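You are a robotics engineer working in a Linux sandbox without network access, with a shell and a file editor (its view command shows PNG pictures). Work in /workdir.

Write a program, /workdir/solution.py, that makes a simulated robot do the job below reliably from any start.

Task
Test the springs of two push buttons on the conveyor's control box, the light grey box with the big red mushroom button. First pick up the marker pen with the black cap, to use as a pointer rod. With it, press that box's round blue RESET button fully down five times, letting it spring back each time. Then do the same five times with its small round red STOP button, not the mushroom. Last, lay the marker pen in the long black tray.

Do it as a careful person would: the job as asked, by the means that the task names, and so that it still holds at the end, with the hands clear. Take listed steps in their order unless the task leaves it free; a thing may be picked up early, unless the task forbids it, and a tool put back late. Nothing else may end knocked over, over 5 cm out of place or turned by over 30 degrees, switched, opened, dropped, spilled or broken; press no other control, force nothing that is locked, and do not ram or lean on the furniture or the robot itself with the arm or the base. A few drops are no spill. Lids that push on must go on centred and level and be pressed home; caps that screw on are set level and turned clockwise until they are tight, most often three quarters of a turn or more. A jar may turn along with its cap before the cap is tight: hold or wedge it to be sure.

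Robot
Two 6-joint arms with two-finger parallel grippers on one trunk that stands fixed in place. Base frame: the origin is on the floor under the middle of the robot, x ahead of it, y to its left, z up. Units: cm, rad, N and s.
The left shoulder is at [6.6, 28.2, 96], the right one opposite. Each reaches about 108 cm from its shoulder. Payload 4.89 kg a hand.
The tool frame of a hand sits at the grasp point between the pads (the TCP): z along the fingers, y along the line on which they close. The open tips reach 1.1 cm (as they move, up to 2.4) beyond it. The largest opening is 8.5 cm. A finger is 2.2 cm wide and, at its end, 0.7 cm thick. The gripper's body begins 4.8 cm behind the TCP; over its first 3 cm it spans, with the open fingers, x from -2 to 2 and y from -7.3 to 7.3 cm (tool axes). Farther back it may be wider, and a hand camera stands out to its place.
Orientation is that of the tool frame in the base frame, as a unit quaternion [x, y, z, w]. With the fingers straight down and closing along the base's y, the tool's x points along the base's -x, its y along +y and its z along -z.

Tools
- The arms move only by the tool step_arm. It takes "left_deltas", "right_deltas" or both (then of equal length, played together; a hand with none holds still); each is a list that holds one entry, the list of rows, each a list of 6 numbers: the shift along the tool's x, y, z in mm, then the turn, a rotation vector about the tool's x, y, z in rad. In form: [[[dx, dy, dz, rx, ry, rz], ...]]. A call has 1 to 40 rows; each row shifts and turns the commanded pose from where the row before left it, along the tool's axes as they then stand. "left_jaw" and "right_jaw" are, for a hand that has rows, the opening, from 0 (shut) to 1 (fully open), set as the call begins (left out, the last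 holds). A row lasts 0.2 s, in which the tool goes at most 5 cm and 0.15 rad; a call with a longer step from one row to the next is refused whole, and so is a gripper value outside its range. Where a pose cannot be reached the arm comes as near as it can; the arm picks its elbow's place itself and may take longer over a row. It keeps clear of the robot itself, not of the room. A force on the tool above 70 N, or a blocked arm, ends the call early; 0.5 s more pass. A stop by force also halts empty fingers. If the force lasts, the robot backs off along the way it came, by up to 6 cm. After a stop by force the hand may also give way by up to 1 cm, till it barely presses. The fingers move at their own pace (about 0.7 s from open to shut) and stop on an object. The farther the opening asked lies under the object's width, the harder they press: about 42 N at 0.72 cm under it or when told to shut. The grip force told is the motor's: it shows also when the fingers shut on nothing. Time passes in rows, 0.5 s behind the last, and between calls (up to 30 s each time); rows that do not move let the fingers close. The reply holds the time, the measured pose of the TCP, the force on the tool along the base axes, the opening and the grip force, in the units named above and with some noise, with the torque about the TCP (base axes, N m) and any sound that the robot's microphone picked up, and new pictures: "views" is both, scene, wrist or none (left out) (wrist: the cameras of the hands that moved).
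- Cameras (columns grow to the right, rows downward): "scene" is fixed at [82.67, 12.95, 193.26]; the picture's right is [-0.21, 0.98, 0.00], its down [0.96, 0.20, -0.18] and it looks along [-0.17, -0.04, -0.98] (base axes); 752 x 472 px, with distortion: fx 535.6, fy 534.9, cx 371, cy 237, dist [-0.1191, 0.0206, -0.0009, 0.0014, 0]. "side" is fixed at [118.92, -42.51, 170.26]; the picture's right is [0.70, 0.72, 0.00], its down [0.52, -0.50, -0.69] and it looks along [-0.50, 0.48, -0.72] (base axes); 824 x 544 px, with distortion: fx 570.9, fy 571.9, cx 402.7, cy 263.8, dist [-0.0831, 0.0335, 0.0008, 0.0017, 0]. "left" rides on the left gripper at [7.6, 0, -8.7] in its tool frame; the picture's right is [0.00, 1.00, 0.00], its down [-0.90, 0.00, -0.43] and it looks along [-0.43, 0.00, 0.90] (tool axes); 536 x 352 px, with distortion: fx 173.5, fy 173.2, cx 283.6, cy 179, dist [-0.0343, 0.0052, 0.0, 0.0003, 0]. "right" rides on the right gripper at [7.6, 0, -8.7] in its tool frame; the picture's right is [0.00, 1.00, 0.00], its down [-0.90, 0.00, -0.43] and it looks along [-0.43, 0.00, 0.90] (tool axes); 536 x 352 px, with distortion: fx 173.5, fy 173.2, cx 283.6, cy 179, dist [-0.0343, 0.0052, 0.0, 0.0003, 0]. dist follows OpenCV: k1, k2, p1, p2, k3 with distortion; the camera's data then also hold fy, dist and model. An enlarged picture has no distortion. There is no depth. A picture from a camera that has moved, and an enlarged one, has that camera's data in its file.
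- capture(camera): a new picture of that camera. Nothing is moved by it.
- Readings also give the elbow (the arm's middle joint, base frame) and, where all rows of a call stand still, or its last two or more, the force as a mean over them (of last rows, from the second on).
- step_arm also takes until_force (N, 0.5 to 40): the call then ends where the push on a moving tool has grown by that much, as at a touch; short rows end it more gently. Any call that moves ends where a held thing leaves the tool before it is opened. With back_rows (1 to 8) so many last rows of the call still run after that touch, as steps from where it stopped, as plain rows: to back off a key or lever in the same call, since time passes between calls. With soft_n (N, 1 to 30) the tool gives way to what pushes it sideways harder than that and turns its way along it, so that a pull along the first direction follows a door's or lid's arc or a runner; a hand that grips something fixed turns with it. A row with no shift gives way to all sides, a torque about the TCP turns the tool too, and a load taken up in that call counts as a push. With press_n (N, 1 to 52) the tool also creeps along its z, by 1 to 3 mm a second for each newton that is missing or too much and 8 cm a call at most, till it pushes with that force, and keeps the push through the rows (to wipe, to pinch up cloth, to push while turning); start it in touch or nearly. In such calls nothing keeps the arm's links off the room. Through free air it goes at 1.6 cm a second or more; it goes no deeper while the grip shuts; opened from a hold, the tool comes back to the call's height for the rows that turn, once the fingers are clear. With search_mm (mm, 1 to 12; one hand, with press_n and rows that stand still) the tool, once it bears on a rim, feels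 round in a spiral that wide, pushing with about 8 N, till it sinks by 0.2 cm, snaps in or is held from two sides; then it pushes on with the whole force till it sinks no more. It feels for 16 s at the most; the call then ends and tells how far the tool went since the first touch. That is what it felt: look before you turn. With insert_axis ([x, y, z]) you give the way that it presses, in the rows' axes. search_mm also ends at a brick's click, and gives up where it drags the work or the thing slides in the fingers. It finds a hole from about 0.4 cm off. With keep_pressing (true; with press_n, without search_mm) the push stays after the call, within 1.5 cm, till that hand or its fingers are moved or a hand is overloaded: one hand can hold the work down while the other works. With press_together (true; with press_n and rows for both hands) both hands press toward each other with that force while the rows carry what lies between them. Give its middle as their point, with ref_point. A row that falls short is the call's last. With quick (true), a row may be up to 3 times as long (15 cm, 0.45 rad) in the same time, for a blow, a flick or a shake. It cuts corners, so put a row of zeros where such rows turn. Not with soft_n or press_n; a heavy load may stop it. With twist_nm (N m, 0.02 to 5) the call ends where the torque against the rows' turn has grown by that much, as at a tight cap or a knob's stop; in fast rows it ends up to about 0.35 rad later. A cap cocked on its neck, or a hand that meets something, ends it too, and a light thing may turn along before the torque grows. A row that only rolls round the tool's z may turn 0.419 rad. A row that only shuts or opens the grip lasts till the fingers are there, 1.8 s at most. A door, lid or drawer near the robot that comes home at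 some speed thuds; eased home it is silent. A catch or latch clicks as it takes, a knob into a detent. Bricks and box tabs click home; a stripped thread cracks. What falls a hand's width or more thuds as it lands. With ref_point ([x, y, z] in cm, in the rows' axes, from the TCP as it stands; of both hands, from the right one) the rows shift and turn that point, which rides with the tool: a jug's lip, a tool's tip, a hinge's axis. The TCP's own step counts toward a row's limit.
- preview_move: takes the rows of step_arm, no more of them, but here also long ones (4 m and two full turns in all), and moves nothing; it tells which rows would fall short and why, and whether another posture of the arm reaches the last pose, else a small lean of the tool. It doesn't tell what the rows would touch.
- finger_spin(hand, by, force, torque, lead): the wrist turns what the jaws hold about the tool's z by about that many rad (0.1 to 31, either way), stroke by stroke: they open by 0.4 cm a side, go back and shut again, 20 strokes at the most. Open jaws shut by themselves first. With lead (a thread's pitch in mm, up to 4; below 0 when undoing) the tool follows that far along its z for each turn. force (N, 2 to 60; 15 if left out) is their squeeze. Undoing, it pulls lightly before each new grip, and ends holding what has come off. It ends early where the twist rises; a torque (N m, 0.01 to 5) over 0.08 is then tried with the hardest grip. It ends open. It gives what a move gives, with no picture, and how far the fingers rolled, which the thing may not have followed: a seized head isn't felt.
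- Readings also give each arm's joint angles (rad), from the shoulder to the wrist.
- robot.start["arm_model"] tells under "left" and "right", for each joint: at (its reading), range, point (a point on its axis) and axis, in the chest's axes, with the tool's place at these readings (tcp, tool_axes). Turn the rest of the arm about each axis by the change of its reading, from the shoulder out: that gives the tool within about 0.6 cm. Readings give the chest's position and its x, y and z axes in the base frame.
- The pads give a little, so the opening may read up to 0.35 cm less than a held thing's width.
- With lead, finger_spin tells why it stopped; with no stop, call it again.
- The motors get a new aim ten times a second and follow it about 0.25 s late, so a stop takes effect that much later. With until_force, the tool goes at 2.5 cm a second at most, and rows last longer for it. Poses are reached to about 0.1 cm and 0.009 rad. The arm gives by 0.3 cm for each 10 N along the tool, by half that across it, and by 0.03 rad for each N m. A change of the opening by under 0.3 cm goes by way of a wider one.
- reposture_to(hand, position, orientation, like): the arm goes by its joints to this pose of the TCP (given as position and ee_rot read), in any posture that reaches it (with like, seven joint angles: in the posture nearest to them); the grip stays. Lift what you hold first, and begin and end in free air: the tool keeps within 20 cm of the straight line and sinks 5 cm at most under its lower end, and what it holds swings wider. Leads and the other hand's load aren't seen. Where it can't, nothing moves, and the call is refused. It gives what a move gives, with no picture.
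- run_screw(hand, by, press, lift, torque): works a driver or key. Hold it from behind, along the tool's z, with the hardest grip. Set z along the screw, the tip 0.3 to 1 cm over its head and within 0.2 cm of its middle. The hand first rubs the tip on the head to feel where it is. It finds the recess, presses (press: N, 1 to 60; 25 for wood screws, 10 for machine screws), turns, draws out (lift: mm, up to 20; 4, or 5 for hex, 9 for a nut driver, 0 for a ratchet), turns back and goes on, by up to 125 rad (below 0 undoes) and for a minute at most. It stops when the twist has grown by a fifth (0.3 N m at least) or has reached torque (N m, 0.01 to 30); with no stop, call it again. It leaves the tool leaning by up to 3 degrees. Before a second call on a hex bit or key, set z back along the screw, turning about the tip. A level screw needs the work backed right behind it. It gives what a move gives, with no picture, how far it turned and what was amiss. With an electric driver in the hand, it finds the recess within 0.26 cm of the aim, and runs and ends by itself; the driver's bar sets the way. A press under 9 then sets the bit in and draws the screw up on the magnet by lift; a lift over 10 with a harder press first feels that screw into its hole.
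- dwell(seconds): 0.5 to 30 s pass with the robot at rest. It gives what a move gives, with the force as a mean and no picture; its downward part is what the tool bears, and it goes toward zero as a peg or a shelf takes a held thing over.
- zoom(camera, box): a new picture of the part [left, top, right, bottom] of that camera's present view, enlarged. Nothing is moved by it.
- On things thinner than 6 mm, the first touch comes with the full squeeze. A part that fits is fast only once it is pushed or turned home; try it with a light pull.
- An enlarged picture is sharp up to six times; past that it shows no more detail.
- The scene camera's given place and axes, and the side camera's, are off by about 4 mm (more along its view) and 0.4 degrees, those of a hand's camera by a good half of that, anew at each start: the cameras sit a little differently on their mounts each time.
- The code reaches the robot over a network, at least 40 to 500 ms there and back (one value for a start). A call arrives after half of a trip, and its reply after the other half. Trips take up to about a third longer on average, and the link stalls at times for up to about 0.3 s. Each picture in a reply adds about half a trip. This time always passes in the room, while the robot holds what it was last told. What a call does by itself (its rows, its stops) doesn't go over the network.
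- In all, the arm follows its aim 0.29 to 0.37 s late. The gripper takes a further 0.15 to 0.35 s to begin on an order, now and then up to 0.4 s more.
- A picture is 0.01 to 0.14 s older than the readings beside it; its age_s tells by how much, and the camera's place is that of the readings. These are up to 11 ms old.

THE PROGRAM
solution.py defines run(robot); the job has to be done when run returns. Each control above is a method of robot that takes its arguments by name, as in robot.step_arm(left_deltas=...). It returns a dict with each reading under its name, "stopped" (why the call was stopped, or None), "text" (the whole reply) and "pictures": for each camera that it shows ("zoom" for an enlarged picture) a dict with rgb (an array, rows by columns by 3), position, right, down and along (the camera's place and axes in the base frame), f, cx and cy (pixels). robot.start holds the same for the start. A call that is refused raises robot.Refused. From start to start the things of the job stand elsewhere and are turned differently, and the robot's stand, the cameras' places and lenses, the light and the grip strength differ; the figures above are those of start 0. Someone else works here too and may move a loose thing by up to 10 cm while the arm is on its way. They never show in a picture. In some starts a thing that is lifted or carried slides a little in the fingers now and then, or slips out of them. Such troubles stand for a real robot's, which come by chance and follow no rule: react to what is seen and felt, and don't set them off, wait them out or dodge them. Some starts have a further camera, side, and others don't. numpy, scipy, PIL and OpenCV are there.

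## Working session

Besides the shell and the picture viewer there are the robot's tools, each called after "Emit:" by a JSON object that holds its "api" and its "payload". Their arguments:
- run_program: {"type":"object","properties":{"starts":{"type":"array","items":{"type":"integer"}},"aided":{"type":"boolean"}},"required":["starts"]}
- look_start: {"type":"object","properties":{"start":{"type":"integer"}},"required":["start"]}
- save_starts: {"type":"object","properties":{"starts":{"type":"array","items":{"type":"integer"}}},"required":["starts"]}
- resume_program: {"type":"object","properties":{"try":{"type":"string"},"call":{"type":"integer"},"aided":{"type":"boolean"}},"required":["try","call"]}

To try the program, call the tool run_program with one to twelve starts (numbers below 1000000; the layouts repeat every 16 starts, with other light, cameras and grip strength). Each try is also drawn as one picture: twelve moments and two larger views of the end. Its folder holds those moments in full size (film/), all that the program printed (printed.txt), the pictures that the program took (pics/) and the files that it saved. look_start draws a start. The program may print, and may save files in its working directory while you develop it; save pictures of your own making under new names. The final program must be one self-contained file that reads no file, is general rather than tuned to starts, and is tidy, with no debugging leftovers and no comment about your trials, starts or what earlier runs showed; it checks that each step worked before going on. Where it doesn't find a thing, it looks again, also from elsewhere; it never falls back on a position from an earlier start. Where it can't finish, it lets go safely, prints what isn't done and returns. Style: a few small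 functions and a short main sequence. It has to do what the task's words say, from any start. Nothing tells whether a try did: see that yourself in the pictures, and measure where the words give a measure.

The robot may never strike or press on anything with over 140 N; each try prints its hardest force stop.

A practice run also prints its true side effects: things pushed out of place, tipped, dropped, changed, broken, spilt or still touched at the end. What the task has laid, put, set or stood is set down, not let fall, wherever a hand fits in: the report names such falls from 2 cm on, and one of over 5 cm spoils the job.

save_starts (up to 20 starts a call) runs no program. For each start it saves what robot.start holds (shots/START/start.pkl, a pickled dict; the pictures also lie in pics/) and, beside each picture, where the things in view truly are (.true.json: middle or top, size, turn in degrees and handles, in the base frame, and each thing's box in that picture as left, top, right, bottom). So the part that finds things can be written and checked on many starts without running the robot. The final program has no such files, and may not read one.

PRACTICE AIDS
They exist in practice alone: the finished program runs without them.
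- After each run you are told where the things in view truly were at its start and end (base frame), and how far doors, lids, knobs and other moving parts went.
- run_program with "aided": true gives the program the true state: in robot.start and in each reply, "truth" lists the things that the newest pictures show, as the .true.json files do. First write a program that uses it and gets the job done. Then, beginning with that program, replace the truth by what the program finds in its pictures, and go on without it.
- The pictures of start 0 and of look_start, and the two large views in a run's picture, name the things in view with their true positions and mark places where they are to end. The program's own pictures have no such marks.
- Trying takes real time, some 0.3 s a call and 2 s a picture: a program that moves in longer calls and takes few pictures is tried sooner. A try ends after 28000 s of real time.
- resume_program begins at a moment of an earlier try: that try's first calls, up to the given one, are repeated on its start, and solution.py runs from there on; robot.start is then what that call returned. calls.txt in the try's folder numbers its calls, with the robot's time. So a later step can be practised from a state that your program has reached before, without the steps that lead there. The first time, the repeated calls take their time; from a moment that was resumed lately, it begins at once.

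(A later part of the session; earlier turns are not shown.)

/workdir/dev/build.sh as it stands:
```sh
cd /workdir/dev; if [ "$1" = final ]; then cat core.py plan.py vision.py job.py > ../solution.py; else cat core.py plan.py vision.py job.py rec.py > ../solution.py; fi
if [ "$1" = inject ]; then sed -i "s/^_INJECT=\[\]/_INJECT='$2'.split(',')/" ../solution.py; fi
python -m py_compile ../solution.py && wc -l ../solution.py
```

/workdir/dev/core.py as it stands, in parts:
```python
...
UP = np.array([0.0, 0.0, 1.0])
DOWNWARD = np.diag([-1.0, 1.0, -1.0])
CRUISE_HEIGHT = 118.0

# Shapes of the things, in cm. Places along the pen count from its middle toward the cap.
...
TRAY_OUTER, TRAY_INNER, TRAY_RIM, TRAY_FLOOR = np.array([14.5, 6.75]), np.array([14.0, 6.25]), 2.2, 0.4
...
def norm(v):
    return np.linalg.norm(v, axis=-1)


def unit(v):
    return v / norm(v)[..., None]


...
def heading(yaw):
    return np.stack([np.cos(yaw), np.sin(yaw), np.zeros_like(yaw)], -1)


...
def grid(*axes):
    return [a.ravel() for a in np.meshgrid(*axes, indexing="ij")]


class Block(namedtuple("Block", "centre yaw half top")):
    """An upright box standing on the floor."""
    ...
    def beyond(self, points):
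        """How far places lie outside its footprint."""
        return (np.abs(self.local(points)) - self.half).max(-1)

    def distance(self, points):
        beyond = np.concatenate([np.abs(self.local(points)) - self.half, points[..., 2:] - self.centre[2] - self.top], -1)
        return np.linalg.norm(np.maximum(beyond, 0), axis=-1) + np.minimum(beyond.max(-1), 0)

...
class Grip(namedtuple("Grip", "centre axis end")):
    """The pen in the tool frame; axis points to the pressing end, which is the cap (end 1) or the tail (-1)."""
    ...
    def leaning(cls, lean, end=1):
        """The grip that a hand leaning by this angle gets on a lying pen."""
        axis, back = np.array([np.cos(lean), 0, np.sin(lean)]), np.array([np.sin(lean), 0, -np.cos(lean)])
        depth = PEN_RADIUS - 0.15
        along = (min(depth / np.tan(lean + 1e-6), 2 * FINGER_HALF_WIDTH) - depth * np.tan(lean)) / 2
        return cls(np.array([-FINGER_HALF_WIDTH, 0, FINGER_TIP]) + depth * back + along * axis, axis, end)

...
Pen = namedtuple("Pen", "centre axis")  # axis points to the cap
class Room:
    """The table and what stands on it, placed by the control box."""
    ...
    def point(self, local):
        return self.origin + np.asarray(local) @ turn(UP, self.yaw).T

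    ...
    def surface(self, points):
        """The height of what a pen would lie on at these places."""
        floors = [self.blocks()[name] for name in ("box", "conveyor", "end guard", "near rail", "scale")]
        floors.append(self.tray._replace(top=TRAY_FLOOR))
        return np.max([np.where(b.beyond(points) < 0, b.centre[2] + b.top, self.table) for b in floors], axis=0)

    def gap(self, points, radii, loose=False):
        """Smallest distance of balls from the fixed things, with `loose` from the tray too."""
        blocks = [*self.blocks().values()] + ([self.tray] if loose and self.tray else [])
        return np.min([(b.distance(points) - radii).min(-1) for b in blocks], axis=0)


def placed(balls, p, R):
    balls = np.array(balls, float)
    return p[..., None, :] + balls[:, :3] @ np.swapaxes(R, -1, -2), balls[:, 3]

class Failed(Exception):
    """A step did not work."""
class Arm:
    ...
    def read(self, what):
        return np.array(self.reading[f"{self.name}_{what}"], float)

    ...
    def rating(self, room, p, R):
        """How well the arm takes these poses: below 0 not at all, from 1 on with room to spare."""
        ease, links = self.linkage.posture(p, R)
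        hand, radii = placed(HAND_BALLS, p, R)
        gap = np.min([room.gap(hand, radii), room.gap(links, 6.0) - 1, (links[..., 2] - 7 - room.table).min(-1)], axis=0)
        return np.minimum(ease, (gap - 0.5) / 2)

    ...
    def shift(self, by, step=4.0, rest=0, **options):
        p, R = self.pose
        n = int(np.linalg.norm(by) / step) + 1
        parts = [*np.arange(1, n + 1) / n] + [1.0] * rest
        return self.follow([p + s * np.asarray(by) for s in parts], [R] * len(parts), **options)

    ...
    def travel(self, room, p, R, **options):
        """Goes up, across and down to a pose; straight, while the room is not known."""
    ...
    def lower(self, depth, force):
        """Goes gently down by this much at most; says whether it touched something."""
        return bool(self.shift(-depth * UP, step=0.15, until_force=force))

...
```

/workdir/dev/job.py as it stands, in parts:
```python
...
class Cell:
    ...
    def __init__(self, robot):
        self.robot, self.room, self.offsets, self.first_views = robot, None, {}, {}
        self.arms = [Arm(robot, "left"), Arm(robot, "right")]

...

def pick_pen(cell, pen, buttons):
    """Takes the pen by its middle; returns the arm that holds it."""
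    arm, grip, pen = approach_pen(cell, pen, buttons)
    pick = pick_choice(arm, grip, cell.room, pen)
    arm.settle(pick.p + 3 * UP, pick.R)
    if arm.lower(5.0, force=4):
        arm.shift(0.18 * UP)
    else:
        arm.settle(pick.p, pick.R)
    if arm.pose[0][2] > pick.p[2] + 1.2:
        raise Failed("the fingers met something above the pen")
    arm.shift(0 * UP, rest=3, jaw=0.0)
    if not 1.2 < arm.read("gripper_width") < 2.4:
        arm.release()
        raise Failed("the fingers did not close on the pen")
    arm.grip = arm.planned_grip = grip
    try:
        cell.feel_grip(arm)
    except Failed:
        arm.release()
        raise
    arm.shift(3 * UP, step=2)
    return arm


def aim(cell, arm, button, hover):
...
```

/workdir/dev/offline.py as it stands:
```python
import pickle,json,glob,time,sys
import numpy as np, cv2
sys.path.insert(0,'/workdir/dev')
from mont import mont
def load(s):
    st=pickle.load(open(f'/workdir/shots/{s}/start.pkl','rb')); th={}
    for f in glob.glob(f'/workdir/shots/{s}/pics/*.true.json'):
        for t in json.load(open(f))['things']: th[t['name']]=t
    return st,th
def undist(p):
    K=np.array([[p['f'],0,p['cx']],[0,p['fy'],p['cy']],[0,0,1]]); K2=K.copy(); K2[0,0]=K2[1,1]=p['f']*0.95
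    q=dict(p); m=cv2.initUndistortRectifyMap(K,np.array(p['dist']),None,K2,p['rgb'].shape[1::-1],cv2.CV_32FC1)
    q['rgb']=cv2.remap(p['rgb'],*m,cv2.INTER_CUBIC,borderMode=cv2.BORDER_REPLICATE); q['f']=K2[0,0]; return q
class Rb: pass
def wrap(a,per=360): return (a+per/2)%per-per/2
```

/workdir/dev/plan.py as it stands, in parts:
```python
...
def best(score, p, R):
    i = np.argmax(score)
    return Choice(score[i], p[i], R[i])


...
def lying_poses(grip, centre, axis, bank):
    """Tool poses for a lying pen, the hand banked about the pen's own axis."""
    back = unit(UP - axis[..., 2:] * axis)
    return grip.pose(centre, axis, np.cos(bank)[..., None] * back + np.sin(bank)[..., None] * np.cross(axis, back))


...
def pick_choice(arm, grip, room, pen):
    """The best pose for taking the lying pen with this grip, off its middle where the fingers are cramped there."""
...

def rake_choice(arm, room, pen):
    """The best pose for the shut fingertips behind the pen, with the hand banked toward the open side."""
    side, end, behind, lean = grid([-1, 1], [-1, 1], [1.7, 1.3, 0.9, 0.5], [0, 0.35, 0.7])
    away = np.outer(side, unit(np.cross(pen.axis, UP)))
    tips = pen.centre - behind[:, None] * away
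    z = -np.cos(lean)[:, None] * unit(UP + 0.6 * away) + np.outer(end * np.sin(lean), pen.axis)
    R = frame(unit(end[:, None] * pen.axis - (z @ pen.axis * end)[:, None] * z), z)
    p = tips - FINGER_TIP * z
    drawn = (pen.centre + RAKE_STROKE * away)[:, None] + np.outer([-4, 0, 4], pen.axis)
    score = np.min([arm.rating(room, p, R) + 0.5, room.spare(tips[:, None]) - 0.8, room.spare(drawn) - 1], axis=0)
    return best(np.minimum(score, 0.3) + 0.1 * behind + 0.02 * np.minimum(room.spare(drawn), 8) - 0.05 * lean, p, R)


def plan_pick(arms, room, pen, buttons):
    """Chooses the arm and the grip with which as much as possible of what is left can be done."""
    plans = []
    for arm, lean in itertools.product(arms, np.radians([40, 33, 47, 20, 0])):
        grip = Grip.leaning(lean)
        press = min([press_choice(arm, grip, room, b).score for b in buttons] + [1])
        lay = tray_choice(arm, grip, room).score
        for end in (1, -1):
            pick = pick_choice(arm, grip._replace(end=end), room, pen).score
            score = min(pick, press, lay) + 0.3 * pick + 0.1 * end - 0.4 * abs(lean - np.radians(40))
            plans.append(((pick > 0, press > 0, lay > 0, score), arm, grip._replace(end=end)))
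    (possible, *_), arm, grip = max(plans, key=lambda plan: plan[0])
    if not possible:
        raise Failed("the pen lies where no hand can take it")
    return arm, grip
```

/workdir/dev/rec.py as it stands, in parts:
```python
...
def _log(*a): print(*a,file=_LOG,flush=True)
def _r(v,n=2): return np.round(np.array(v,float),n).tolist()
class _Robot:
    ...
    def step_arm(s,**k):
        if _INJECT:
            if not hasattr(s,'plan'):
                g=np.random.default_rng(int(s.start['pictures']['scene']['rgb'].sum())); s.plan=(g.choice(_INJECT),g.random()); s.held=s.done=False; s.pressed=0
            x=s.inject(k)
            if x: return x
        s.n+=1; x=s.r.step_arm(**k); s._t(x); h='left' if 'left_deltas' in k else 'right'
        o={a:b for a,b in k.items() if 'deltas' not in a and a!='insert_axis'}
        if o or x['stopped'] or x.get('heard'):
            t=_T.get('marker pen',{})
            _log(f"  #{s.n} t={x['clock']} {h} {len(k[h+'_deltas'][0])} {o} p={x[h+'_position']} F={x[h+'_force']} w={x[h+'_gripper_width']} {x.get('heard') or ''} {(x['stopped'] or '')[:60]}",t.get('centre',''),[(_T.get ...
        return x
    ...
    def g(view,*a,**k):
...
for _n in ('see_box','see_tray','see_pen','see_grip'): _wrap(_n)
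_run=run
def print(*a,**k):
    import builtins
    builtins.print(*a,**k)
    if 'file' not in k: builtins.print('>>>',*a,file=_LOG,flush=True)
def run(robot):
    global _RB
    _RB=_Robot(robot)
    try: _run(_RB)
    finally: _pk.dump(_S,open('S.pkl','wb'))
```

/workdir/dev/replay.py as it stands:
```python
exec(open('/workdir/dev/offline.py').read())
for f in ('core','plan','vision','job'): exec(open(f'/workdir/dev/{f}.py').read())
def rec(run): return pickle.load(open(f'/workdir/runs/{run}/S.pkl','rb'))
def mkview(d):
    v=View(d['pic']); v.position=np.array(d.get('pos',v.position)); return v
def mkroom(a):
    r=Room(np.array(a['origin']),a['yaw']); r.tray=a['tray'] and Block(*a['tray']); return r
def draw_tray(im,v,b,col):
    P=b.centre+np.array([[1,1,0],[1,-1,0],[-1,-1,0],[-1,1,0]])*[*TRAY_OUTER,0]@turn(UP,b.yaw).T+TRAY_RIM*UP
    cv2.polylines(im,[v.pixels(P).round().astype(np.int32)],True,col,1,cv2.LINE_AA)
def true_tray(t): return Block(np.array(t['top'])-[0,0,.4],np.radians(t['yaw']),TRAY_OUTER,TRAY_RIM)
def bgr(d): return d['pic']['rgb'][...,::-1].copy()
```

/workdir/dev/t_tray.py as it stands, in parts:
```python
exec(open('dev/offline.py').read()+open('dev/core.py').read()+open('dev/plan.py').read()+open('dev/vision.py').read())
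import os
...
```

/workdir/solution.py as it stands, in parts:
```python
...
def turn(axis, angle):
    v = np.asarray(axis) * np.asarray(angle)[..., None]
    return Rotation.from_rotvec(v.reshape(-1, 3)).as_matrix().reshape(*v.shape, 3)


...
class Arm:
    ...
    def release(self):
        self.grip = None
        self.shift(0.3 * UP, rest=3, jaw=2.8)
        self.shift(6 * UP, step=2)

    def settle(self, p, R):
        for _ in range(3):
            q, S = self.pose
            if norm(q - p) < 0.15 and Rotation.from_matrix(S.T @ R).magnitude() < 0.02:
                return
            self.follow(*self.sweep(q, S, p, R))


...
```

```bash
cd /workdir; python - <<'E'
s=open('dev/plan.py').read()
old=s[s.index("def rake_choice"):s.index("def plan_pick")]
s=s.replace(old,'''def rake_choice(arm, grip, room, pen):
    """The best pose for the shut fingertips behind a cramped pen, the hand banked toward the open side."""
    side, behind = grid([-1, 1], [1.7, 1.3, 0.9, 0.6])
    away = np.outer(side, unit(np.cross(grip.end * pen.axis, UP)))
    tips = pen.centre - behind[:, None] * away
    p, R = lying_poses(grip, tips, grip.end * pen.axis, 0.55 * side)
    gain = room.spare(pen.centre + RAKE_STROKE * away) - room.spare(pen.centre)
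    score = np.min([arm.rating(room, p, R) + 0.5, room.spare(tips) - 1, gain - 1], axis=0)
    return best(np.minimum(score, 0.4) * (1 + 0.2 * behind), p, R)


''')
open('dev/plan.py','w').write(s)
s=open('dev/core.py').read()
s=s.replace("CRUISE_HEIGHT = 118.0\n","CRUISE_HEIGHT, RAKE_STROKE = 118.0, 5.0\n")
s=s.replace('''        return np.min([(b.distance(points) - radii).min(-1) for b in blocks], axis=0)
''','''        return np.min([(b.distance(points) - radii).min(-1) for b in blocks], axis=0)

    def spare(self, points):
        """How far low places are from the fixed things and from the tray's rim; from 7 on it's all the same."""
        return np.minimum(self.gap(points[..., None, :], 0), np.abs(self.tray.beyond(points))).clip(max=7)
''')
open('dev/core.py','w').write(s)
s=open('dev/job.py').read()
s=s.replace('''        self.robot, self.room, self.offsets, self.first_views = robot, None, {}, {}
''','''        self.robot, self.room, self.missed_pen, self.offsets, self.first_views = robot, None, None, {}, {}
''')
s=s.replace('''def pick_pen(cell, pen, buttons):
    """Takes the pen by its middle; returns the arm that holds it."""
''','''def rake_pen(cell, pen):
    """Draws the pen away from what it lies against; says whether there was a way to."""
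    options = itertools.product(cell.arms, (0, 0.35, 0.7), (1, -1))
    choice, arm = max(((rake_choice(arm, Grip.leaning(lean, end), cell.room, pen), arm) for arm, lean, end in options),
                      key=lambda option: option[0].score)
    if choice.score <= 0:
        return False
    arm.travel(cell.room, choice.p + 7 * UP, choice.R, jaw=0.0)
    arm.lower(8.5, force=4)
    arm.shift(0.2 * UP - RAKE_STROKE * unit(np.cross(UP, np.cross(choice.R[:, 1], UP)) * choice.R[2, 1]), step=0.5, until_force=10)
    arm.shift(6 * UP)
    return True


def pick_pen(cell, pen, buttons):
    """Takes the pen by its middle; returns the arm that holds it."""
    missed, cell.missed_pen = cell.missed_pen, pen
    if missed and norm(pen.centre - missed.centre) < 1 and rake_pen(cell, pen):
        raise Failed("the pen had to be drawn out into the open first")
''')
s=s.replace('''    arm.shift(3 * UP, step=2)
    return arm
''','''    arm.shift(3 * UP, step=2)
    cell.missed_pen = None
    return arm
''')
open('dev/job.py','w').write(s)
E
cat > dev/t14.py <<'E'
exec(open('/workdir/dev/replay.py').read())
class RB: pass
st,_=load(0); rb=RB(); rb.start=st
arms=[Arm(rb,'left'),Arm(rb,'right')]
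room=Room(np.array([84.,16,80]),0.); room.tray=Block(np.array([63.6,-16.2,80]),np.radians(79),TRAY_OUTER,TRAY_RIM)
for loc,yaw in [((-5-d,3),y) for d,y in ((1.2,90),(1.7,90),(2.3,90),(3,100),(4,70),(5,90),(5,60),(5.5,45),(6,90),(7,0))]+[((2.2,-12.3),-170),((-1.2,-12.5),6),((-20.4+4.5,-32.2),79),((-20.4+9,-32.2-1.7),79),((3,2),10)]:
    c=room.point([*loc,0]); c[2]=room.surface(c)+.9
    pen=Pen(c,heading(np.radians(yaw)))
    try:
        arm,grip=plan_pick(arms,room,pen,{'RESET','STOP'}); ch=pick_choice(arm,grip,room,pen); txt=f"pick {arm.name} {ch.score:.2f}"
    except Failed as e: txt='no pick'
    ch,arm,lean=max(((rake_choice(arm,Grip.leaning(lean,end),room,pen),arm,lean) for arm,lean,end in itertools.product(arms,(0,.35,.7),(1,-1))),key=lambda o:o[0].score)
    print(loc,yaw,txt,'| rake',arm.name,lean,round(ch.score,2),'tip',(ch.p+2.35*ch.R[:,2]-c).round(1),'dir',(-unit(np.cross(UP,np.cross(ch.R[:,1],UP))*ch.R[2,1])).round(2))
E
python dev/t14.py
```

```text
(-6.2, 3) 90 no pick | rake left 0 -0.45 tip [ 1.   0.  -0.6] dir [-1.  0. -0.]
(-6.7, 3) 90 no pick | rake left 0 0.11 tip [ 1.   0.  -0.6] dir [-1.  0. -0.]
(-7.3, 3) 90 no pick | rake left 0 0.45 tip [ 1.   0.  -0.6] dir [-1.  0. -0.]
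(-8, 3) 100 no pick | rake left 0 0.5 tip [ 1.7  0.3 -0.6] dir [-0.98 -0.17  0.  ]
(-9, 3) 70 pick left 0.11 | rake left 0 0.54 tip [ 2.  -0.7 -0.6] dir [-0.94  0.34 -0.  ]
(-10, 3) 90 pick left 0.05 | rake left 0 0.54 tip [ 2.1  0.  -0.6] dir [-1.  0. -0.]
(-10, 3) 60 pick left 0.94 | rake left 0 0.54 tip [ 1.8 -1.  -0.6] dir [-0.87  0.5  -0.  ]
(-10.5, 3) 45 pick left 1.00 | rake left 0 0.54 tip [ 1.5 -1.5 -0.6] dir [-0.71  0.71 -0.  ]
(-11, 3) 90 pick left 0.44 | rake left 0 0.0 tip [ 2.1  0.  -0.6] dir [-1.  0. -0.]
(-12, 3) 0 pick right 1.00 | rake left 0 -1.12 tip [ 0.  -1.  -0.6] dir [-0.  1. -0.]
(2.2, -12.3) -170 no pick | rake left 0.7 0.45 tip [ 0.6  0.7 -0. ] dir [ 0.17 -0.98  0.  ]
(-1.2, -12.5) 6 no pick | rake left 0.35 0.47 tip [ 0.   1.1 -0.3] dir [ 0.1  -0.99  0.  ]
(-15.899999999999999, -32.2) 79 pick right 1.00 | rake left 0 0.47 tip [ 1.3 -0.2 -0.6] dir [-0.98  0.19 -0.  ]
(-11.399999999999999, -33.900000000000006) 79 pick right 1.00 | rake right 0 0.47 tip [-1.3  0.2 -0.6] dir [ 0.98 -0.19  0.  ]
(3, 2) 10 pick left 0.85 | rake left 0 -1.12 tip [ 0.2 -1.  -0.6] dir [-0.17  0.98 -0.  ]
```

```bash
cd /workdir; python - <<'E'
s=open('dev/job.py').read()
s=s.replace('''    arm.shift(0.2 * UP - RAKE_STROKE * unit(np.cross(UP, np.cross(choice.R[:, 1], UP)) * choice.R[2, 1]), step=0.5, until_force=10)
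''','''    away = unit(choice.R[:, 1] * choice.R[2, 1] * [-1, -1, 0])
    arm.shift(0.2 * UP + RAKE_STROKE * away, step=0.5, until_force=10)
''')
open('dev/job.py','w').write(s)
s=open('dev/rec.py').read()
s=s.replace("        if _INJECT:\n","        if _INJECT and _INJECT!=['place']:\n")
s=s.replace("_run=run\n",'''_run=run
_pb=press_buttons
def press_buttons(cell,arm,presses):
    if _INJECT!=['place'] or _T.get('placed'): return _pb(cell,arm,presses)
    _T['placed']=1; room=cell.room; g=np.random.default_rng(int(_RB.start['pictures']['scene']['rgb'].sum()))
    for _ in range(50):
        kind=g.choice(['front','front','side','in','out']); h=6.5
        if kind=='front': c=room.point([-5-g.uniform(1.6,4.2),g.uniform(-5,12),.9]); yaw=np.pi/2+g.normal()*.1
        if kind=='side': c=room.point([g.uniform(-4,0),-10-g.uniform(1.8,4),.9]); yaw=g.normal()*.08
        if kind in('in','out'):
            t=room.tray; v=g.choice([-1,1])*(g.uniform(4,5.1) if kind=='in' else g.uniform(8.2,9.4)); c=t.centre+turn(UP,t.yaw)@[g.uniform(-5,5),v,1.3 if kind=='in' else .9]; yaw=t.yaw; h=2.5
            if t.centre[2]>85 or room.gap(c[None],0)<7 or c[0]<48: continue
        elif room.tray.beyond(c)<6: continue
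        for f in (0,np.pi):
            p,R=lying_poses(arm.grip,c+h*UP,heading(np.array(yaw+f)),np.array(0.))
            if arm.rating(room,p,R)>.3:
                arm.travel(room,p+2*UP,R); arm.settle(p,R); arm.release(); _log('>>> PLACED',kind,_r(c-room.origin),_r(np.degrees(yaw))); raise Failed('placed')
''')
open('dev/rec.py','w').write(s)
E
sh dev/build.sh inject place; grep -n "^_INJECT" solution.py
```

```text
1000 ../solution.py
915:_INJECT='place'.split(',')
```

Emit:
{"api": "run_program", "payload": {"starts": [72,74,75,76,77,78,79,1], "aided": true}}

```text
start 72: the program ran to its end; ended at 270 s after 64 calls; force stops 0; side effects: marker pen was let fall 4 cm into its place; picture: runs/020_start72/film.png
truly, at the start (base frame, cm): marker pen middle [52.2, -12.8, 80.9], turned 54.0 degrees; reset button middle [81.2, 21.0, 86.8], slid to -0.0 (shut 0.0, open 0.4); belt stop button middle [74.0, 21.0, 86.8], slid to -0.0 (shut 0.0, open 0.4); black parts tray top [76.7, -9.0, 80.4], turned -77.0 degrees; main switch middle [74.5, 33.5, 87.4], turned to 90.0 degrees (shut 0.0, open 90.0); belt start button middle [74.0, 26.5, 86.8], slid to -0.0 (shut 0.0, open 0.4)
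truly, at the end (base frame, cm): marker pen middle [67.8, 28.7, 80.9], turned 89.0 degrees; reset button middle [81.2, 21.0, 86.8], slid to -0.0 (shut 0.0, open 0.4); belt stop button middle [74.0, 21.0, 86.8], slid to -0.0 (shut 0.0, open 0.4); black parts tray top [76.7, -9.0, 80.4], turned -77.0 degrees
truly, parts that move: reset button slides from 0 (shut) to 4 (open) mm: -0 at the start, -0 to -0 on the way, -0 at the end; belt stop button slides from 0 (shut) to 4 (open) mm: -0 at the start, -0 to -0 on the way, -0 at the end; main switch turns from 0 (shut) to 90 (open) degrees: 90 at the start, 90 to 90 on the way, 90 at the end; belt start button slides from 0 (shut) to 4 (open) mm: -0 at the start, -0 to -0 on the way, -0 at the end; belt direction switch turns from -25 (shut) to 25 (open) degrees: -25 at the start, -25 to -25 on the way, -25 at the end; shuttle switch turns from -25 (shut) to 25 (open) degrees: -25 at the start, -25 to -25 on the way, -25 at the end; belt speed dial turns from 0 (shut) to 180 (open) degrees: 90 at the start, 90 to 90 on the way, 90 at the end; emergency stop button slides from 0 (shut) to 8 (open) mm: 0 at the start, 0 to 0 on the way, 0 at the end
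Trying again: the fingers did not close on the pen
Trying again: placed
Trying again: the pen lies where no hand can take it
Trying again: the pen had to be drawn out into the open first
Trying again: the pen had to be drawn out into the open first
Trying again: the pen lies where no hand can take it
Trying again: the pen lies where no hand can take it
Trying again: the pen lies where no hand can take it
Trying again: the pen lies where no hand can take it
Trying again: the pen lies where no hand can take it
Not done: presses left ['RESET', 'RESET', 'RESET', 'RESET', 'RESET', 'STOP', 'STOP', 'STOP', 'STOP', 'STOP']; the pen was not seen to lie in the tray.

start 74: the program ran to its end; ended at 229 s after 94 calls; force stops 0; side effects: none; picture: runs/020_start74/film.png
truly, at the start (base frame, cm): marker pen middle [59.9, 22.1, 80.9], turned 9.0 degrees; reset button middle [86.2, 21.0, 86.8], slid to -0.0 (shut 0.0, open 0.4); belt stop button middle [79.0, 21.0, 86.8], slid to -0.0 (shut 0.0, open 0.4); black parts tray top [57.0, 2.0, 80.4], turned 1.0 degrees; parts tray middle [57.0, 2.0, 81.1], turned 1.0 degrees; main switch middle [79.5, 33.5, 87.4], turned to 90.0 degrees (shut 0.0, open 90.0)
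truly, at the end (base frame, cm): marker pen middle [58.0, 1.6, 81.2], turned 14.0 degrees; reset button middle [86.2, 21.0, 86.8], slid to -0.0 (shut 0.0, open 0.4); belt stop button middle [79.0, 21.0, 86.8], slid to -0.0 (shut 0.0, open 0.4); black parts tray top [57.0, 2.0, 80.4], turned 1.0 degrees; radio module middle [49.5, -40.0, 81.5], turned -90.0 degrees
truly, parts that move: reset button slides from 0 (shut) to 4 (open) mm: -0 at the start, -0 to 4 on the way, -0 at the end; belt stop button slides from 0 (shut) to 4 (open) mm: -0 at the start, -0 to 4 on the way, -0 at the end; main switch turns from 0 (shut) to 90 (open) degrees: 90 at the start, 90 to 90 on the way, 90 at the end; belt direction switch turns from -25 (shut) to 25 (open) degrees: -25 at the start, -25 to -25 on the way, -25 at the end; belt start button slides from 0 (shut) to 4 (open) mm: -0 at the start, -0 to -0 on the way, -0 at the end; belt speed dial turns from 0 (shut) to 180 (open) degrees: 90 at the start, 90 to 90 on the way, 90 at the end; shuttle switch turns from -25 (shut) to 25 (open) degrees: -25 at the start, -25 to -25 on the way, -25 at the end; emergency stop button slides from 0 (shut) to 8 (open) mm: 0 at the start, 0 to 0 on the way, 0 at the end
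Trying again: placed
Done.

start 75: the program ran to its end; ended at 347 s after 129 calls; force stops 0; side effects: none; picture: runs/020_start75/film.png
truly, at the start (base frame, cm): marker pen middle [64.7, -7.5, 80.9], turned -154.0 degrees; reset button middle [91.2, 21.0, 86.8], slid to -0.0 (shut 0.0, open 0.4); belt stop button middle [84.0, 21.0, 86.8], slid to -0.0 (shut 0.0, open 0.4); black parts tray top [86.9, -11.8, 80.4], turned -82.0 degrees; main switch middle [84.5, 33.5, 87.4], turned to 90.0 degrees (shut 0.0, open 90.0); belt start button middle [84.0, 26.5, 86.8], slid to -0.0 (shut 0.0, open 0.4)
truly, at the end (base frame, cm): marker pen middle [85.0, -11.8, 81.2], turned -70.0 degrees; reset button middle [91.2, 21.0, 86.8], slid to -0.0 (shut 0.0, open 0.4); belt stop button middle [84.0, 21.0, 86.8], slid to -0.0 (shut 0.0, open 0.4); black parts tray top [86.9, -11.8, 80.4], turned -82.0 degrees
truly, parts that move: reset button slides from 0 (shut) to 4 (open) mm: -0 at the start, -0 to 4 on the way, -0 at the end; belt stop button slides from 0 (shut) to 4 (open) mm: -0 at the start, -0 to 4 on the way, -0 at the end; main switch turns from 0 (shut) to 90 (open) degrees: 90 at the start, 90 to 90 on the way, 90 at the end; belt start button slides from 0 (shut) to 4 (open) mm: -0 at the start, -0 to -0 on the way, -0 at the end; belt direction switch turns from -25 (shut) to 25 (open) degrees: -25 at the start, -25 to -25 on the way, -25 at the end; shuttle switch turns from -25 (shut) to 25 (open) degrees: -25 at the start, -25 to -25 on the way, -25 at the end; belt speed dial turns from 0 (shut) to 180 (open) degrees: 90 at the start, 90 to 90 on the way, 90 at the end; emergency stop button slides from 0 (shut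) to 8 (open) mm: 0 at the start, 0 to 0 on the way, 0 at the end
Trying again: the pen was not where it had been seen
Trying again: placed
Trying again: the pen lies where no hand can take it
Trying again: the pen had to be drawn out into the open first
Trying again: the pen slipped out of the fingers
Done.

start 76: the program ran to its end; ended at 302 s after 115 calls; force stops 0; side effects: none; picture: runs/020_start76/film.png
truly, at the start (base frame, cm): marker pen middle [50.4, 25.9, 80.9], turned -40.0 degrees; reset button middle [81.2, 21.0, 86.8], slid to -0.0 (shut 0.0, open 0.4); belt stop button middle [74.0, 21.0, 86.8], slid to -0.0 (shut 0.0, open 0.4); black parts tray top [80.5, -11.2, 80.4], turned 144.0 degrees
truly, at the end (base frame, cm): marker pen middle [76.1, -9.4, 81.3], turned 119.0 degrees; reset button middle [81.2, 21.0, 86.8], slid to -0.0 (shut 0.0, open 0.4); belt stop button middle [74.0, 21.0, 86.8], slid to -0.0 (shut 0.0, open 0.4); black parts tray top [80.5, -11.2, 80.4], turned 144.0 degrees; radio module middle [53.9, -40.0, 81.5], turned -90.0 degrees
truly, parts that move: reset button slides from 0 (shut) to 4 (open) mm: -0 at the start, -0 to 4 on the way, -0 at the end; belt stop button slides from 0 (shut) to 4 (open) mm: -0 at the start, -0 to 4 on the way, -0 at the end; belt direction switch turns from -25 (shut) to 25 (open) degrees: -25 at the start, -25 to -25 on the way, -25 at the end; belt start button slides from 0 (shut) to 4 (open) mm: -0 at the start, -0 to -0 on the way, -0 at the end; main switch turns from 0 (shut) to 90 (open) degrees: 90 at the start, 90 to 90 on the way, 90 at the end; belt speed dial turns from 0 (shut) to 180 (open) degrees: 90 at the start, 90 to 90 on the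 way, 90 at the end; shuttle switch turns from -25 (shut) to 25 (open) degrees: -25 at the start, -25 to -25 on the way, -25 at the end; emergency stop button slides from 0 (shut) to 8 (open) mm: 0 at the start, 0 to 0 on the way, 0 at the end
Trying again: the pen does not sit well in the fingers
Trying again: the pen slipped out of the fingers
Trying again: the pen lies where no hand can take it
Trying again: the pen had to be drawn out into the open first
Done.

start 77: the program ran to its end; ended at 217 s after 96 calls; force stops 0; side effects: none; picture: runs/020_start77/film.png
truly, at the start (base frame, cm): marker pen middle [55.0, -1.1, 80.9], turned -171.0 degrees; reset button middle [91.2, 11.0, 86.8], slid to -0.0 (shut 0.0, open 0.4); belt stop button middle [84.0, 11.0, 86.8], slid to -0.0 (shut 0.0, open 0.4); black parts tray top [78.4, -22.9, 80.4], turned -39.0 degrees; parts tray middle [78.4, -22.9, 81.1], turned -39.0 degrees; belt direction switch middle [82.8, 5.0, 88.6], turned to -25.0 degrees (shut -25.0, open 25.0)
truly, at the end (base frame, cm): marker pen middle [78.3, -23.3, 81.3], turned -63.0 degrees; reset button middle [91.2, 11.0, 86.8], slid to -0.0 (shut 0.0, open 0.4); belt stop button middle [84.0, 11.0, 86.8], slid to -0.0 (shut 0.0, open 0.4); black parts tray top [78.4, -22.9, 80.4], turned -39.0 degrees; radio module middle [53.6, -50.0, 81.5], turned -90.0 degrees
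truly, parts that move: reset button slides from 0 (shut) to 4 (open) mm: -0 at the start, -0 to 4 on the way, -0 at the end; belt stop button slides from 0 (shut) to 4 (open) mm: -0 at the start, -0 to 4 on the way, -0 at the end; belt direction switch turns from -25 (shut) to 25 (open) degrees: -25 at the start, -25 to -25 on the way, -25 at the end; belt start button slides from 0 (shut) to 4 (open) mm: -0 at the start, -0 to -0 on the way, -0 at the end; shuttle switch turns from -25 (shut) to 25 (open) degrees: -25 at the start, -25 to -25 on the way, -25 at the end; main switch turns from 0 (shut) to 90 (open) degrees: 90 at the start, 90 to 90 on the way, 90 at the end; belt speed dial turns from 0 (shut) to 180 (open) degrees: 90 at the start, 90 to 90 on the way, 90 at the end; emergency stop button slides from 0 (shut) to 8 (open) mm: 0 at the start, 0 to 0 on the way, 0 at the end
Trying again: placed
Done.

start 78: the program ran to its end; ended at 194 s after 89 calls; force stops 0; side effects: none; picture: runs/020_start78/film.png
truly, at the start (base frame, cm): marker pen middle [60.5, 14.0, 80.9], turned -58.0 degrees; reset button middle [81.2, 16.0, 86.8], slid to -0.0 (shut 0.0, open 0.4); belt stop button middle [74.0, 16.0, 86.8], slid to -0.0 (shut 0.0, open 0.4); black parts tray top [67.9, -22.8, 80.4], turned 62.0 degrees; parts tray middle [67.9, -22.8, 81.1], turned 62.0 degrees; main switch middle [74.5, 28.5, 87.4], turned to 90.0 degrees (shut 0.0, open 90.0); belt start button middle [74.0, 21.5, 86.8], slid to -0.0 (shut 0.0, open 0.4)
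truly, at the end (base frame, cm): marker pen middle [67.4, -23.5, 81.3], turned -105.0 degrees; reset button middle [81.2, 16.0, 86.8], slid to -0.0 (shut 0.0, open 0.4); belt stop button middle [74.0, 16.0, 86.8], slid to -0.0 (shut 0.0, open 0.4); black parts tray top [67.9, -22.8, 80.4], turned 62.0 degrees; radio module middle [46.5, -45.0, 81.5], turned -90.0 degrees
truly, parts that move: reset button slides from 0 (shut) to 4 (open) mm: -0 at the start, -0 to 4 on the way, -0 at the end; belt stop button slides from 0 (shut) to 4 (open) mm: -0 at the start, -0 to 4 on the way, -0 at the end; main switch turns from 0 (shut) to 90 (open) degrees: 90 at the start, 90 to 90 on the way, 90 at the end; belt start button slides from 0 (shut) to 4 (open) mm: -0 at the start, -0 to -0 on the way, -0 at the end; belt direction switch turns from -25 (shut) to 25 (open) degrees: -25 at the start, -25 to -25 on the way, -25 at the end; shuttle switch turns from -25 (shut) to 25 (open) degrees: -25 at the start, -25 to -25 on the way, -25 at the end; belt speed dial turns from 0 (shut) to 180 (open) degrees: 90 at the start, 90 to 90 on the way, 90 at the end; emergency stop button slides from 0 (shut) to 8 (open) mm: 0 at the start, 0 to 0 on the way, 0 at the end
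Trying again: the pen slipped out of the fingers
Done.

start 79: the program ran to its end; ended at 279 s after 103 calls; force stops 0; side effects: none; picture: runs/020_start79/film.png
truly, at the start (base frame, cm): marker pen middle [57.7, -16.5, 80.9], turned 61.0 degrees; reset button middle [91.2, 11.0, 86.8], slid to -0.0 (shut 0.0, open 0.4); belt stop button middle [84.0, 11.0, 86.8], slid to -0.0 (shut 0.0, open 0.4); black parts tray top [90.9, -19.3, 80.4], turned -23.0 degrees
truly, at the end (base frame, cm): marker pen middle [85.9, -17.1, 81.2], turned -58.0 degrees; reset button middle [91.2, 11.0, 86.8], slid to -0.0 (shut 0.0, open 0.4); belt stop button middle [84.0, 11.0, 86.8], slid to -0.0 (shut 0.0, open 0.4); black parts tray top [90.9, -19.3, 80.4], turned -23.0 degrees
truly, parts that move: reset button slides from 0 (shut) to 4 (open) mm: -0 at the start, -0 to 4 on the way, -0 at the end; belt stop button slides from 0 (shut) to 4 (open) mm: -0 at the start, -0 to 4 on the way, -0 at the end; belt direction switch turns from -25 (shut) to 25 (open) degrees: -25 at the start, -25 to -25 on the way, -25 at the end; belt start button slides from 0 (shut) to 4 (open) mm: -0 at the start, -0 to -0 on the way, -0 at the end; main switch turns from 0 (shut) to 90 (open) degrees: 90 at the start, 90 to 90 on the way, 90 at the end; shuttle switch turns from -25 (shut) to 25 (open) degrees: -25 at the start, -25 to -25 on the way, -25 at the end; belt speed dial turns from 0 (shut) to 180 (open) degrees: 90 at the start, 90 to 90 on the way, 90 at the end; emergency stop button slides from 0 (shut) to 8 (open) mm: 0 at the start, 0 to 0 on the way, 0 at the end
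Trying again: placed
Trying again: the pen lies where no hand can take it
Trying again: the pen had to be drawn out into the open first
Done.

start 1: the program ran to its end; ended at 296 s after 103 calls; force stops 0; side effects: none; picture: runs/020_start1/film.png
truly, at the start (base frame, cm): marker pen middle [64.7, 20.6, 80.9], turned -145.0 degrees; reset button middle [91.2, 16.0, 86.8], slid to -0.0 (shut 0.0, open 0.4); belt stop button middle [84.0, 16.0, 86.8], slid to -0.0 (shut 0.0, open 0.4); black parts tray top [63.6, -16.2, 80.4], turned 79.0 degrees; parts tray middle [63.6, -16.2, 81.1], turned 79.0 degrees; main switch middle [84.5, 28.5, 87.4], turned to 90.0 degrees (shut 0.0, open 90.0); kitchen scale tare button middle [81.4, 39.5, 81.9], slid to -0.0 (shut 0.0, open 0.2); belt start button middle [84.0, 21.5, 86.8], slid to -0.0 (shut 0.0, open 0.4); radio module middle [68.0, -41.5, 81.5], turned -90.0 degrees
truly, at the end (base frame, cm): marker pen middle [63.7, -16.6, 81.3], turned -113.0 degrees; reset button middle [91.2, 16.0, 86.8], slid to -0.0 (shut 0.0, open 0.4); belt stop button middle [84.0, 16.0, 86.8], slid to -0.0 (shut 0.0, open 0.4); black parts tray top [63.6, -16.2, 80.4], turned 79.0 degrees
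truly, parts that move: reset button slides from 0 (shut) to 4 (open) mm: -0 at the start, -0 to 4 on the way, -0 at the end; belt stop button slides from 0 (shut) to 4 (open) mm: -0 at the start, -0 to 4 on the way, -0 at the end; main switch turns from 0 (shut) to 90 (open) degrees: 90 at the start, 90 to 90 on the way, 90 at the end; kitchen scale tare button slides from 0 (shut) to 2 (open) mm: -0 at the start, -0 to -0 on the way, -0 at the end; belt start button slides from 0 (shut) to 4 (open) mm: -0 at the start, -0 to -0 on the way, -0 at the end; belt direction switch turns from -25 (shut) to 25 (open) degrees: -25 at the start, -25 to -25 on the way, -25 at the end; shuttle switch turns from -25 (shut) to 25 (open) degrees: -25 at the start, -25 to -25 on the way, -25 at the end; belt speed dial turns from 0 (shut) to 180 (open) degrees: 90 at the start, 90 to 90 on the way, 90 at the end
Trying again: placed
Trying again: the pen lies where no hand can take it
Trying again: the pen had to be drawn out into the open first
Done.
```

```bash
cd /workdir; for s in 72 74 75 76 77 78 79 1; do echo == $s; grep -A14 -E "PLACED" runs/020_start$s/log.txt | grep -v -E "see_tray|press_n|see_grip" | cut -c1-200 | sed -E 's/stopped in row ([0-9]+) \((left|right) hand\)/stop \1/; s/the force on the tool change[d ]*//' | head -$([ $s = 72 ] && echo 16 || echo 8); done; grep -A8 "drawn" runs/020_start72/log.txt | cut -c1-200 | head -24
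```

```text
== 72
>>> PLACED front [-6.8, 8.35, 0.9] 99.43
>>> Trying again: placed
#38 see_pen scene 0.68 err [0.04, -0.14, -0.12] 2.7 pitch -0.0 true [66.7, 28.9, 81.0] 88.0 72 at [66.7, 28.8, 80.9] [-0.01, 1.0, -0.0] (5.6s)
>>> Trying again: the pen lies where no hand can take it
#40 see_pen scene 0.68 err [0.03, -0.14, -0.12] 2.6 pitch -0.0 true [66.7, 28.9, 81.0] 88.0 72 at [66.7, 28.8, 80.9] [-0.01, 1.0, -0.0] (8.5s)
  #41 t=157.2 left 19 {'left_jaw': 0.0} p=[66.42, 28.93, 89.2] F=[0.3, 0.5, -0.2] w=0.02   [66.7, 28.9, 81.0] 
  #42 t=163.8 left 29 {'until_force': 4} p=[66.34, 28.86, 84.56] F=[0.2, 0.6, -0.6] w=0.02   [66.7, 28.9, 81.0] 
  #43 t=166.2 left 28 {'until_force': 4} p=[66.35, 28.88, 83.91] F=[-0.3, -1.0, -0.4] w=0.02  stop 8: [66.8, 28.9, 81.0] 
  #44 t=169.2 left 11 {'until_force': 10} p=[61.26, 28.88, 84.06] F=[0.6, -0.3, -0.5] w=0.02   [65.8, 28.9, 81.0] 
>>> Trying again: the pen had to be drawn out into the open first
#48 see_pen scene 0.69 err [0.12, -0.11, -0.12] 1.5 pitch 0.0 true [65.8, 28.9, 81.0] 89.0 126 at [65.9, 28.8, 80.9] [-0.01, 1.0, 0.0] (4.8s)
  #49 t=189.8 left 19 {'left_jaw': 0.0} p=[66.57, 28.6, 89.23] F=[0.0, -0.3, 0.0] w=0.02   [65.8, 28.9, 81.0] 
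== 74
>>> PLACED out [-22.83, -27.78, 0.9] 1.23
>>> Trying again: placed
#26 see_pen scene 0.70 err [-0.15, -0.25, -0.32] 0.1 pitch -0.0 true [56.2, -8.0, 80.8] 2.0 54 at [56.1, -8.3, 80.5] [1.0, 0.04, -0.0] (5.0s)
  #27 t=103.8 left 32 {'left_jaw': 0.47058823529411764} p=[55.04, -8.19, 88.97] F=[0.6, 0.5, -0.3] w=4.0   [56.2, -8.0, 80.8] 
#28 see_pen left 0.76 err [0.02, -0.1, -0.24] 0.4 pitch 0.1 true [56.2, -8.0, 80.8] 2.0 54 at [56.2, -8.1, 80.6] [1.0, 0.04, 0.0] (3.3s)
  #30 t=113.3 left 34 {'until_force': 4} p=[55.44, -8.24, 82.44] F=[0.0, -0.2, -0.1] w=4.0  stop 24: [56.2, -8.0, 80.8] 
  #32 t=116.8 left 4 {'left_jaw': 0.0} p=[55.52, -8.26, 82.58] F=[-0.5, 0.2, 0.4] w=1.68   [56.2, -8.3, 80.8] 
== 75
>>> PLACED front [-7.77, -0.69, 0.9] 90.15
>>> Trying again: placed
#32 see_pen scene 0.74 err [-0.21, 0.11, 0.26] 1.1 pitch -0.0 true [76.3, 20.3, 80.9] 91.0 0 at [76.1, 20.4, 81.2] [-0.04, 1.0, -0.0] (5.4s)
>>> Trying again: the pen lies where no hand can take it
#34 see_pen scene 0.74 err [-0.21, 0.11, 0.26] 1.1 pitch -0.0 true [76.3, 20.3, 80.9] 91.0 0 at [76.1, 20.4, 81.2] [-0.04, 1.0, -0.0] (5.7s)
  #35 t=143.7 left 22 {'left_jaw': 0.0} p=[77.03, 20.67, 89.65] F=[0.0, 0.3, 0.3] w=0.0   [76.3, 20.3, 80.9] 
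  #36 t=150.3 left 29 {'until_force': 4} p=[76.81, 20.53, 85.38] F=[-0.3, 0.4, 0.1] w=0.0   [76.3, 20.3, 80.9] 
  #37 t=154.1 left 28 {'until_force': 4} p=[76.76, 20.55, 83.47] F=[0.2, -0.2, 0.7] w=0.0  stop 16: [76.2, 20.3, 80.9] 
== 76
== 77
>>> PLACED side [-3.98, -13.38, 0.9] 4.41
>>> Trying again: placed
#26 see_pen scene 0.71 err [0.08, -0.12, -0.58] -2.2 pitch -0.0 true [80.2, -2.9, 80.9] 4.0 18 at [80.3, -3.0, 80.3] [1.0, 0.03, -0.0] (5.2s)
  #27 t=104.6 left 33 {'left_jaw': 0.47058823529411764} p=[76.97, -3.2, 88.77] F=[0.0, 0.2, -0.2] w=4.06   [80.2, -2.9, 80.9] 
#28 see_pen left 0.73 err [0.19, 0.29, -0.5] -0.7 pitch 0.0 true [80.2, -2.9, 80.9] 4.0 18 at [80.4, -2.6, 80.4] [1.0, 0.06, 0.0] (2.0s)
  #31 t=113.9 left 34 {'until_force': 4} p=[77.41, -2.87, 82.31] F=[0.0, 0.1, 0.0] w=4.06  stop 22: [80.2, -2.9, 80.9] 
  #33 t=116.8 left 4 {'left_jaw': 0.0} p=[77.52, -2.86, 82.53] F=[0.8, -0.5, 0.1] w=1.66   [80.3, -2.8, 80.9] 
== 78
== 79
>>> PLACED front [-6.69, 6.68, 0.9] 92.94
>>> Trying again: placed
#25 see_pen scene 0.65 err [-0.13, -0.05, -0.18] 1.4 pitch 0.0 true [77.5, 17.4, 80.9] 90.0 18 at [77.4, 17.3, 80.7] [-0.02, 1.0, 0.0] (4.5s)
>>> Trying again: the pen lies where no hand can take it
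#27 see_pen scene 0.65 err [-0.14, -0.06, -0.18] 1.5 pitch -0.0 true [77.5, 17.4, 80.9] 90.0 18 at [77.4, 17.3, 80.7] [-0.03, 1.0, -0.0] (4.5s)
  #28 t=113.9 left 23 {'left_jaw': 0.0} p=[77.14, 17.35, 89.1] F=[0.0, 0.0, 0.1] w=0.0   [77.5, 17.4, 80.9] 
  #29 t=118.2 left 29 {'until_force': 4} p=[77.18, 17.42, 87.01] F=[0.6, 0.6, 0.0] w=0.0  stop 17: [71.2, 18.1, 80.8] 
  #30 t=121.3 left 11 {'until_force': 10} p=[72.24, 17.27, 87.13] F=[-0.2, -0.1, -0.1] w=0.0   [71.2, 18.1, 80.8] 
== 1
>>> PLACED front [-8.49, -0.45, 0.9] 96.28
>>> Trying again: placed
#25 see_pen scene 0.65 err [0.04, -0.04, -0.34] 1.3 pitch -0.0 true [75.7, 15.8, 80.9] 96.0 0 at [75.7, 15.8, 80.6] [-0.13, 0.99, -0.0] (5.5s)
>>> Trying again: the pen lies where no hand can take it
#27 see_pen scene 0.65 err [0.04, -0.05, -0.34] 1.2 pitch -0.0 true [75.7, 15.8, 80.9] 96.0 0 at [75.7, 15.8, 80.6] [-0.13, 0.99, -0.0] (7.2s)
  #28 t=117.2 left 23 {'left_jaw': 0.0} p=[76.52, 15.69, 89.12] F=[-0.4, 0.8, 0.4] w=0.03   [75.7, 15.8, 80.9] 
  #29 t=124.3 left 29 {'until_force': 4} p=[76.42, 15.76, 84.57] F=[0.0, -0.2, 0.6] w=0.03   [75.7, 15.8, 80.9] 
  #30 t=127.5 left 28 {'until_force': 4} p=[76.48, 15.76, 83.32] F=[0.6, 0.2, 0.8] w=0.03  stop 11: [75.7, 15.8, 80.9] 
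>>> Trying again: the pen had to be drawn out into the open first
#47 see_tray scene 0.66 err [-0.28, -0.29, -0.02] -0.2 at [76.4, -9.3, 80.0] 103 (4.1s)
#48 see_pen scene 0.69 err [0.12, -0.11, -0.12] 1.5 pitch 0.0 true [65.8, 28.9, 81.0] 89.0 126 at [65.9, 28.8, 80.9] [-0.01, 1.0, 0.0] (4.8s)
  #49 t=189.8 left 19 {'left_jaw': 0.0} p=[66.57, 28.6, 89.23] F=[0.0, -0.3, 0.0] w=0.02   [65.8, 28.9, 81.0] 
  #50 t=196.4 left 29 {'until_force': 4} p=[66.55, 28.73, 84.92] F=[0.2, 0.9, 0.4] w=0.02   [65.8, 28.9, 81.0] 
  #51 t=199.7 left 28 {'until_force': 4} p=[66.58, 28.71, 83.49] F=[0.1, -0.6, 0.2] w=0.02  stopped in row 13 (left hand): the force on the tool changed [65.8, 28.9, 81.0] 
  #52 t=202.4 left 11 {'until_force': 10} p=[62.93, 28.58, 84.12] F=[0.1, -0.9, 0.6] w=0.02  stopped in row 10 (left hand): the force on the tool changed [64.0, 28.8, 80.9] 
>>> Trying again: the pen had to be drawn out into the open first
#55 see_tray scene 0.66 err [-0.29, -0.31, -0.02] -0.5 at [76.4, -9.3, 80.0] 103 (3.9s)
#56 see_pen scene 0.65 err [-0.24, -0.14, -0.02] -0.3 pitch -0.0 true [67.8, 28.7, 80.9] 89.0 0 at [67.6, 28.6, 80.9] [0.02, 1.0, -0.0] (5.0s)
>>> Trying again: the pen lies where no hand can take it
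#57 see_tray scene 0.66 err [-0.27, -0.3, -0.02] -0.4 at [76.4, -9.3, 80.0] 103 (3.8s)
#58 see_pen scene 0.65 err [-0.24, -0.14, -0.02] -0.3 pitch -0.0 true [67.8, 28.7, 80.9] 89.0 0 at [67.6, 28.6, 80.9] [0.02, 1.0, -0.0] (4.9s)
>>> Trying again: the pen lies where no hand can take it
#59 see_tray scene 0.66 err [-0.28, -0.3, -0.02] -0.4 at [76.4, -9.3, 80.0] 103 (4.2s)
#60 see_pen scene 0.65 err [-0.24, -0.14, -0.02] -0.3 pitch -0.0 true [67.8, 28.7, 80.9] 89.0 0 at [67.6, 28.6, 80.9] [0.02, 1.0, -0.0] (5.5s)
```

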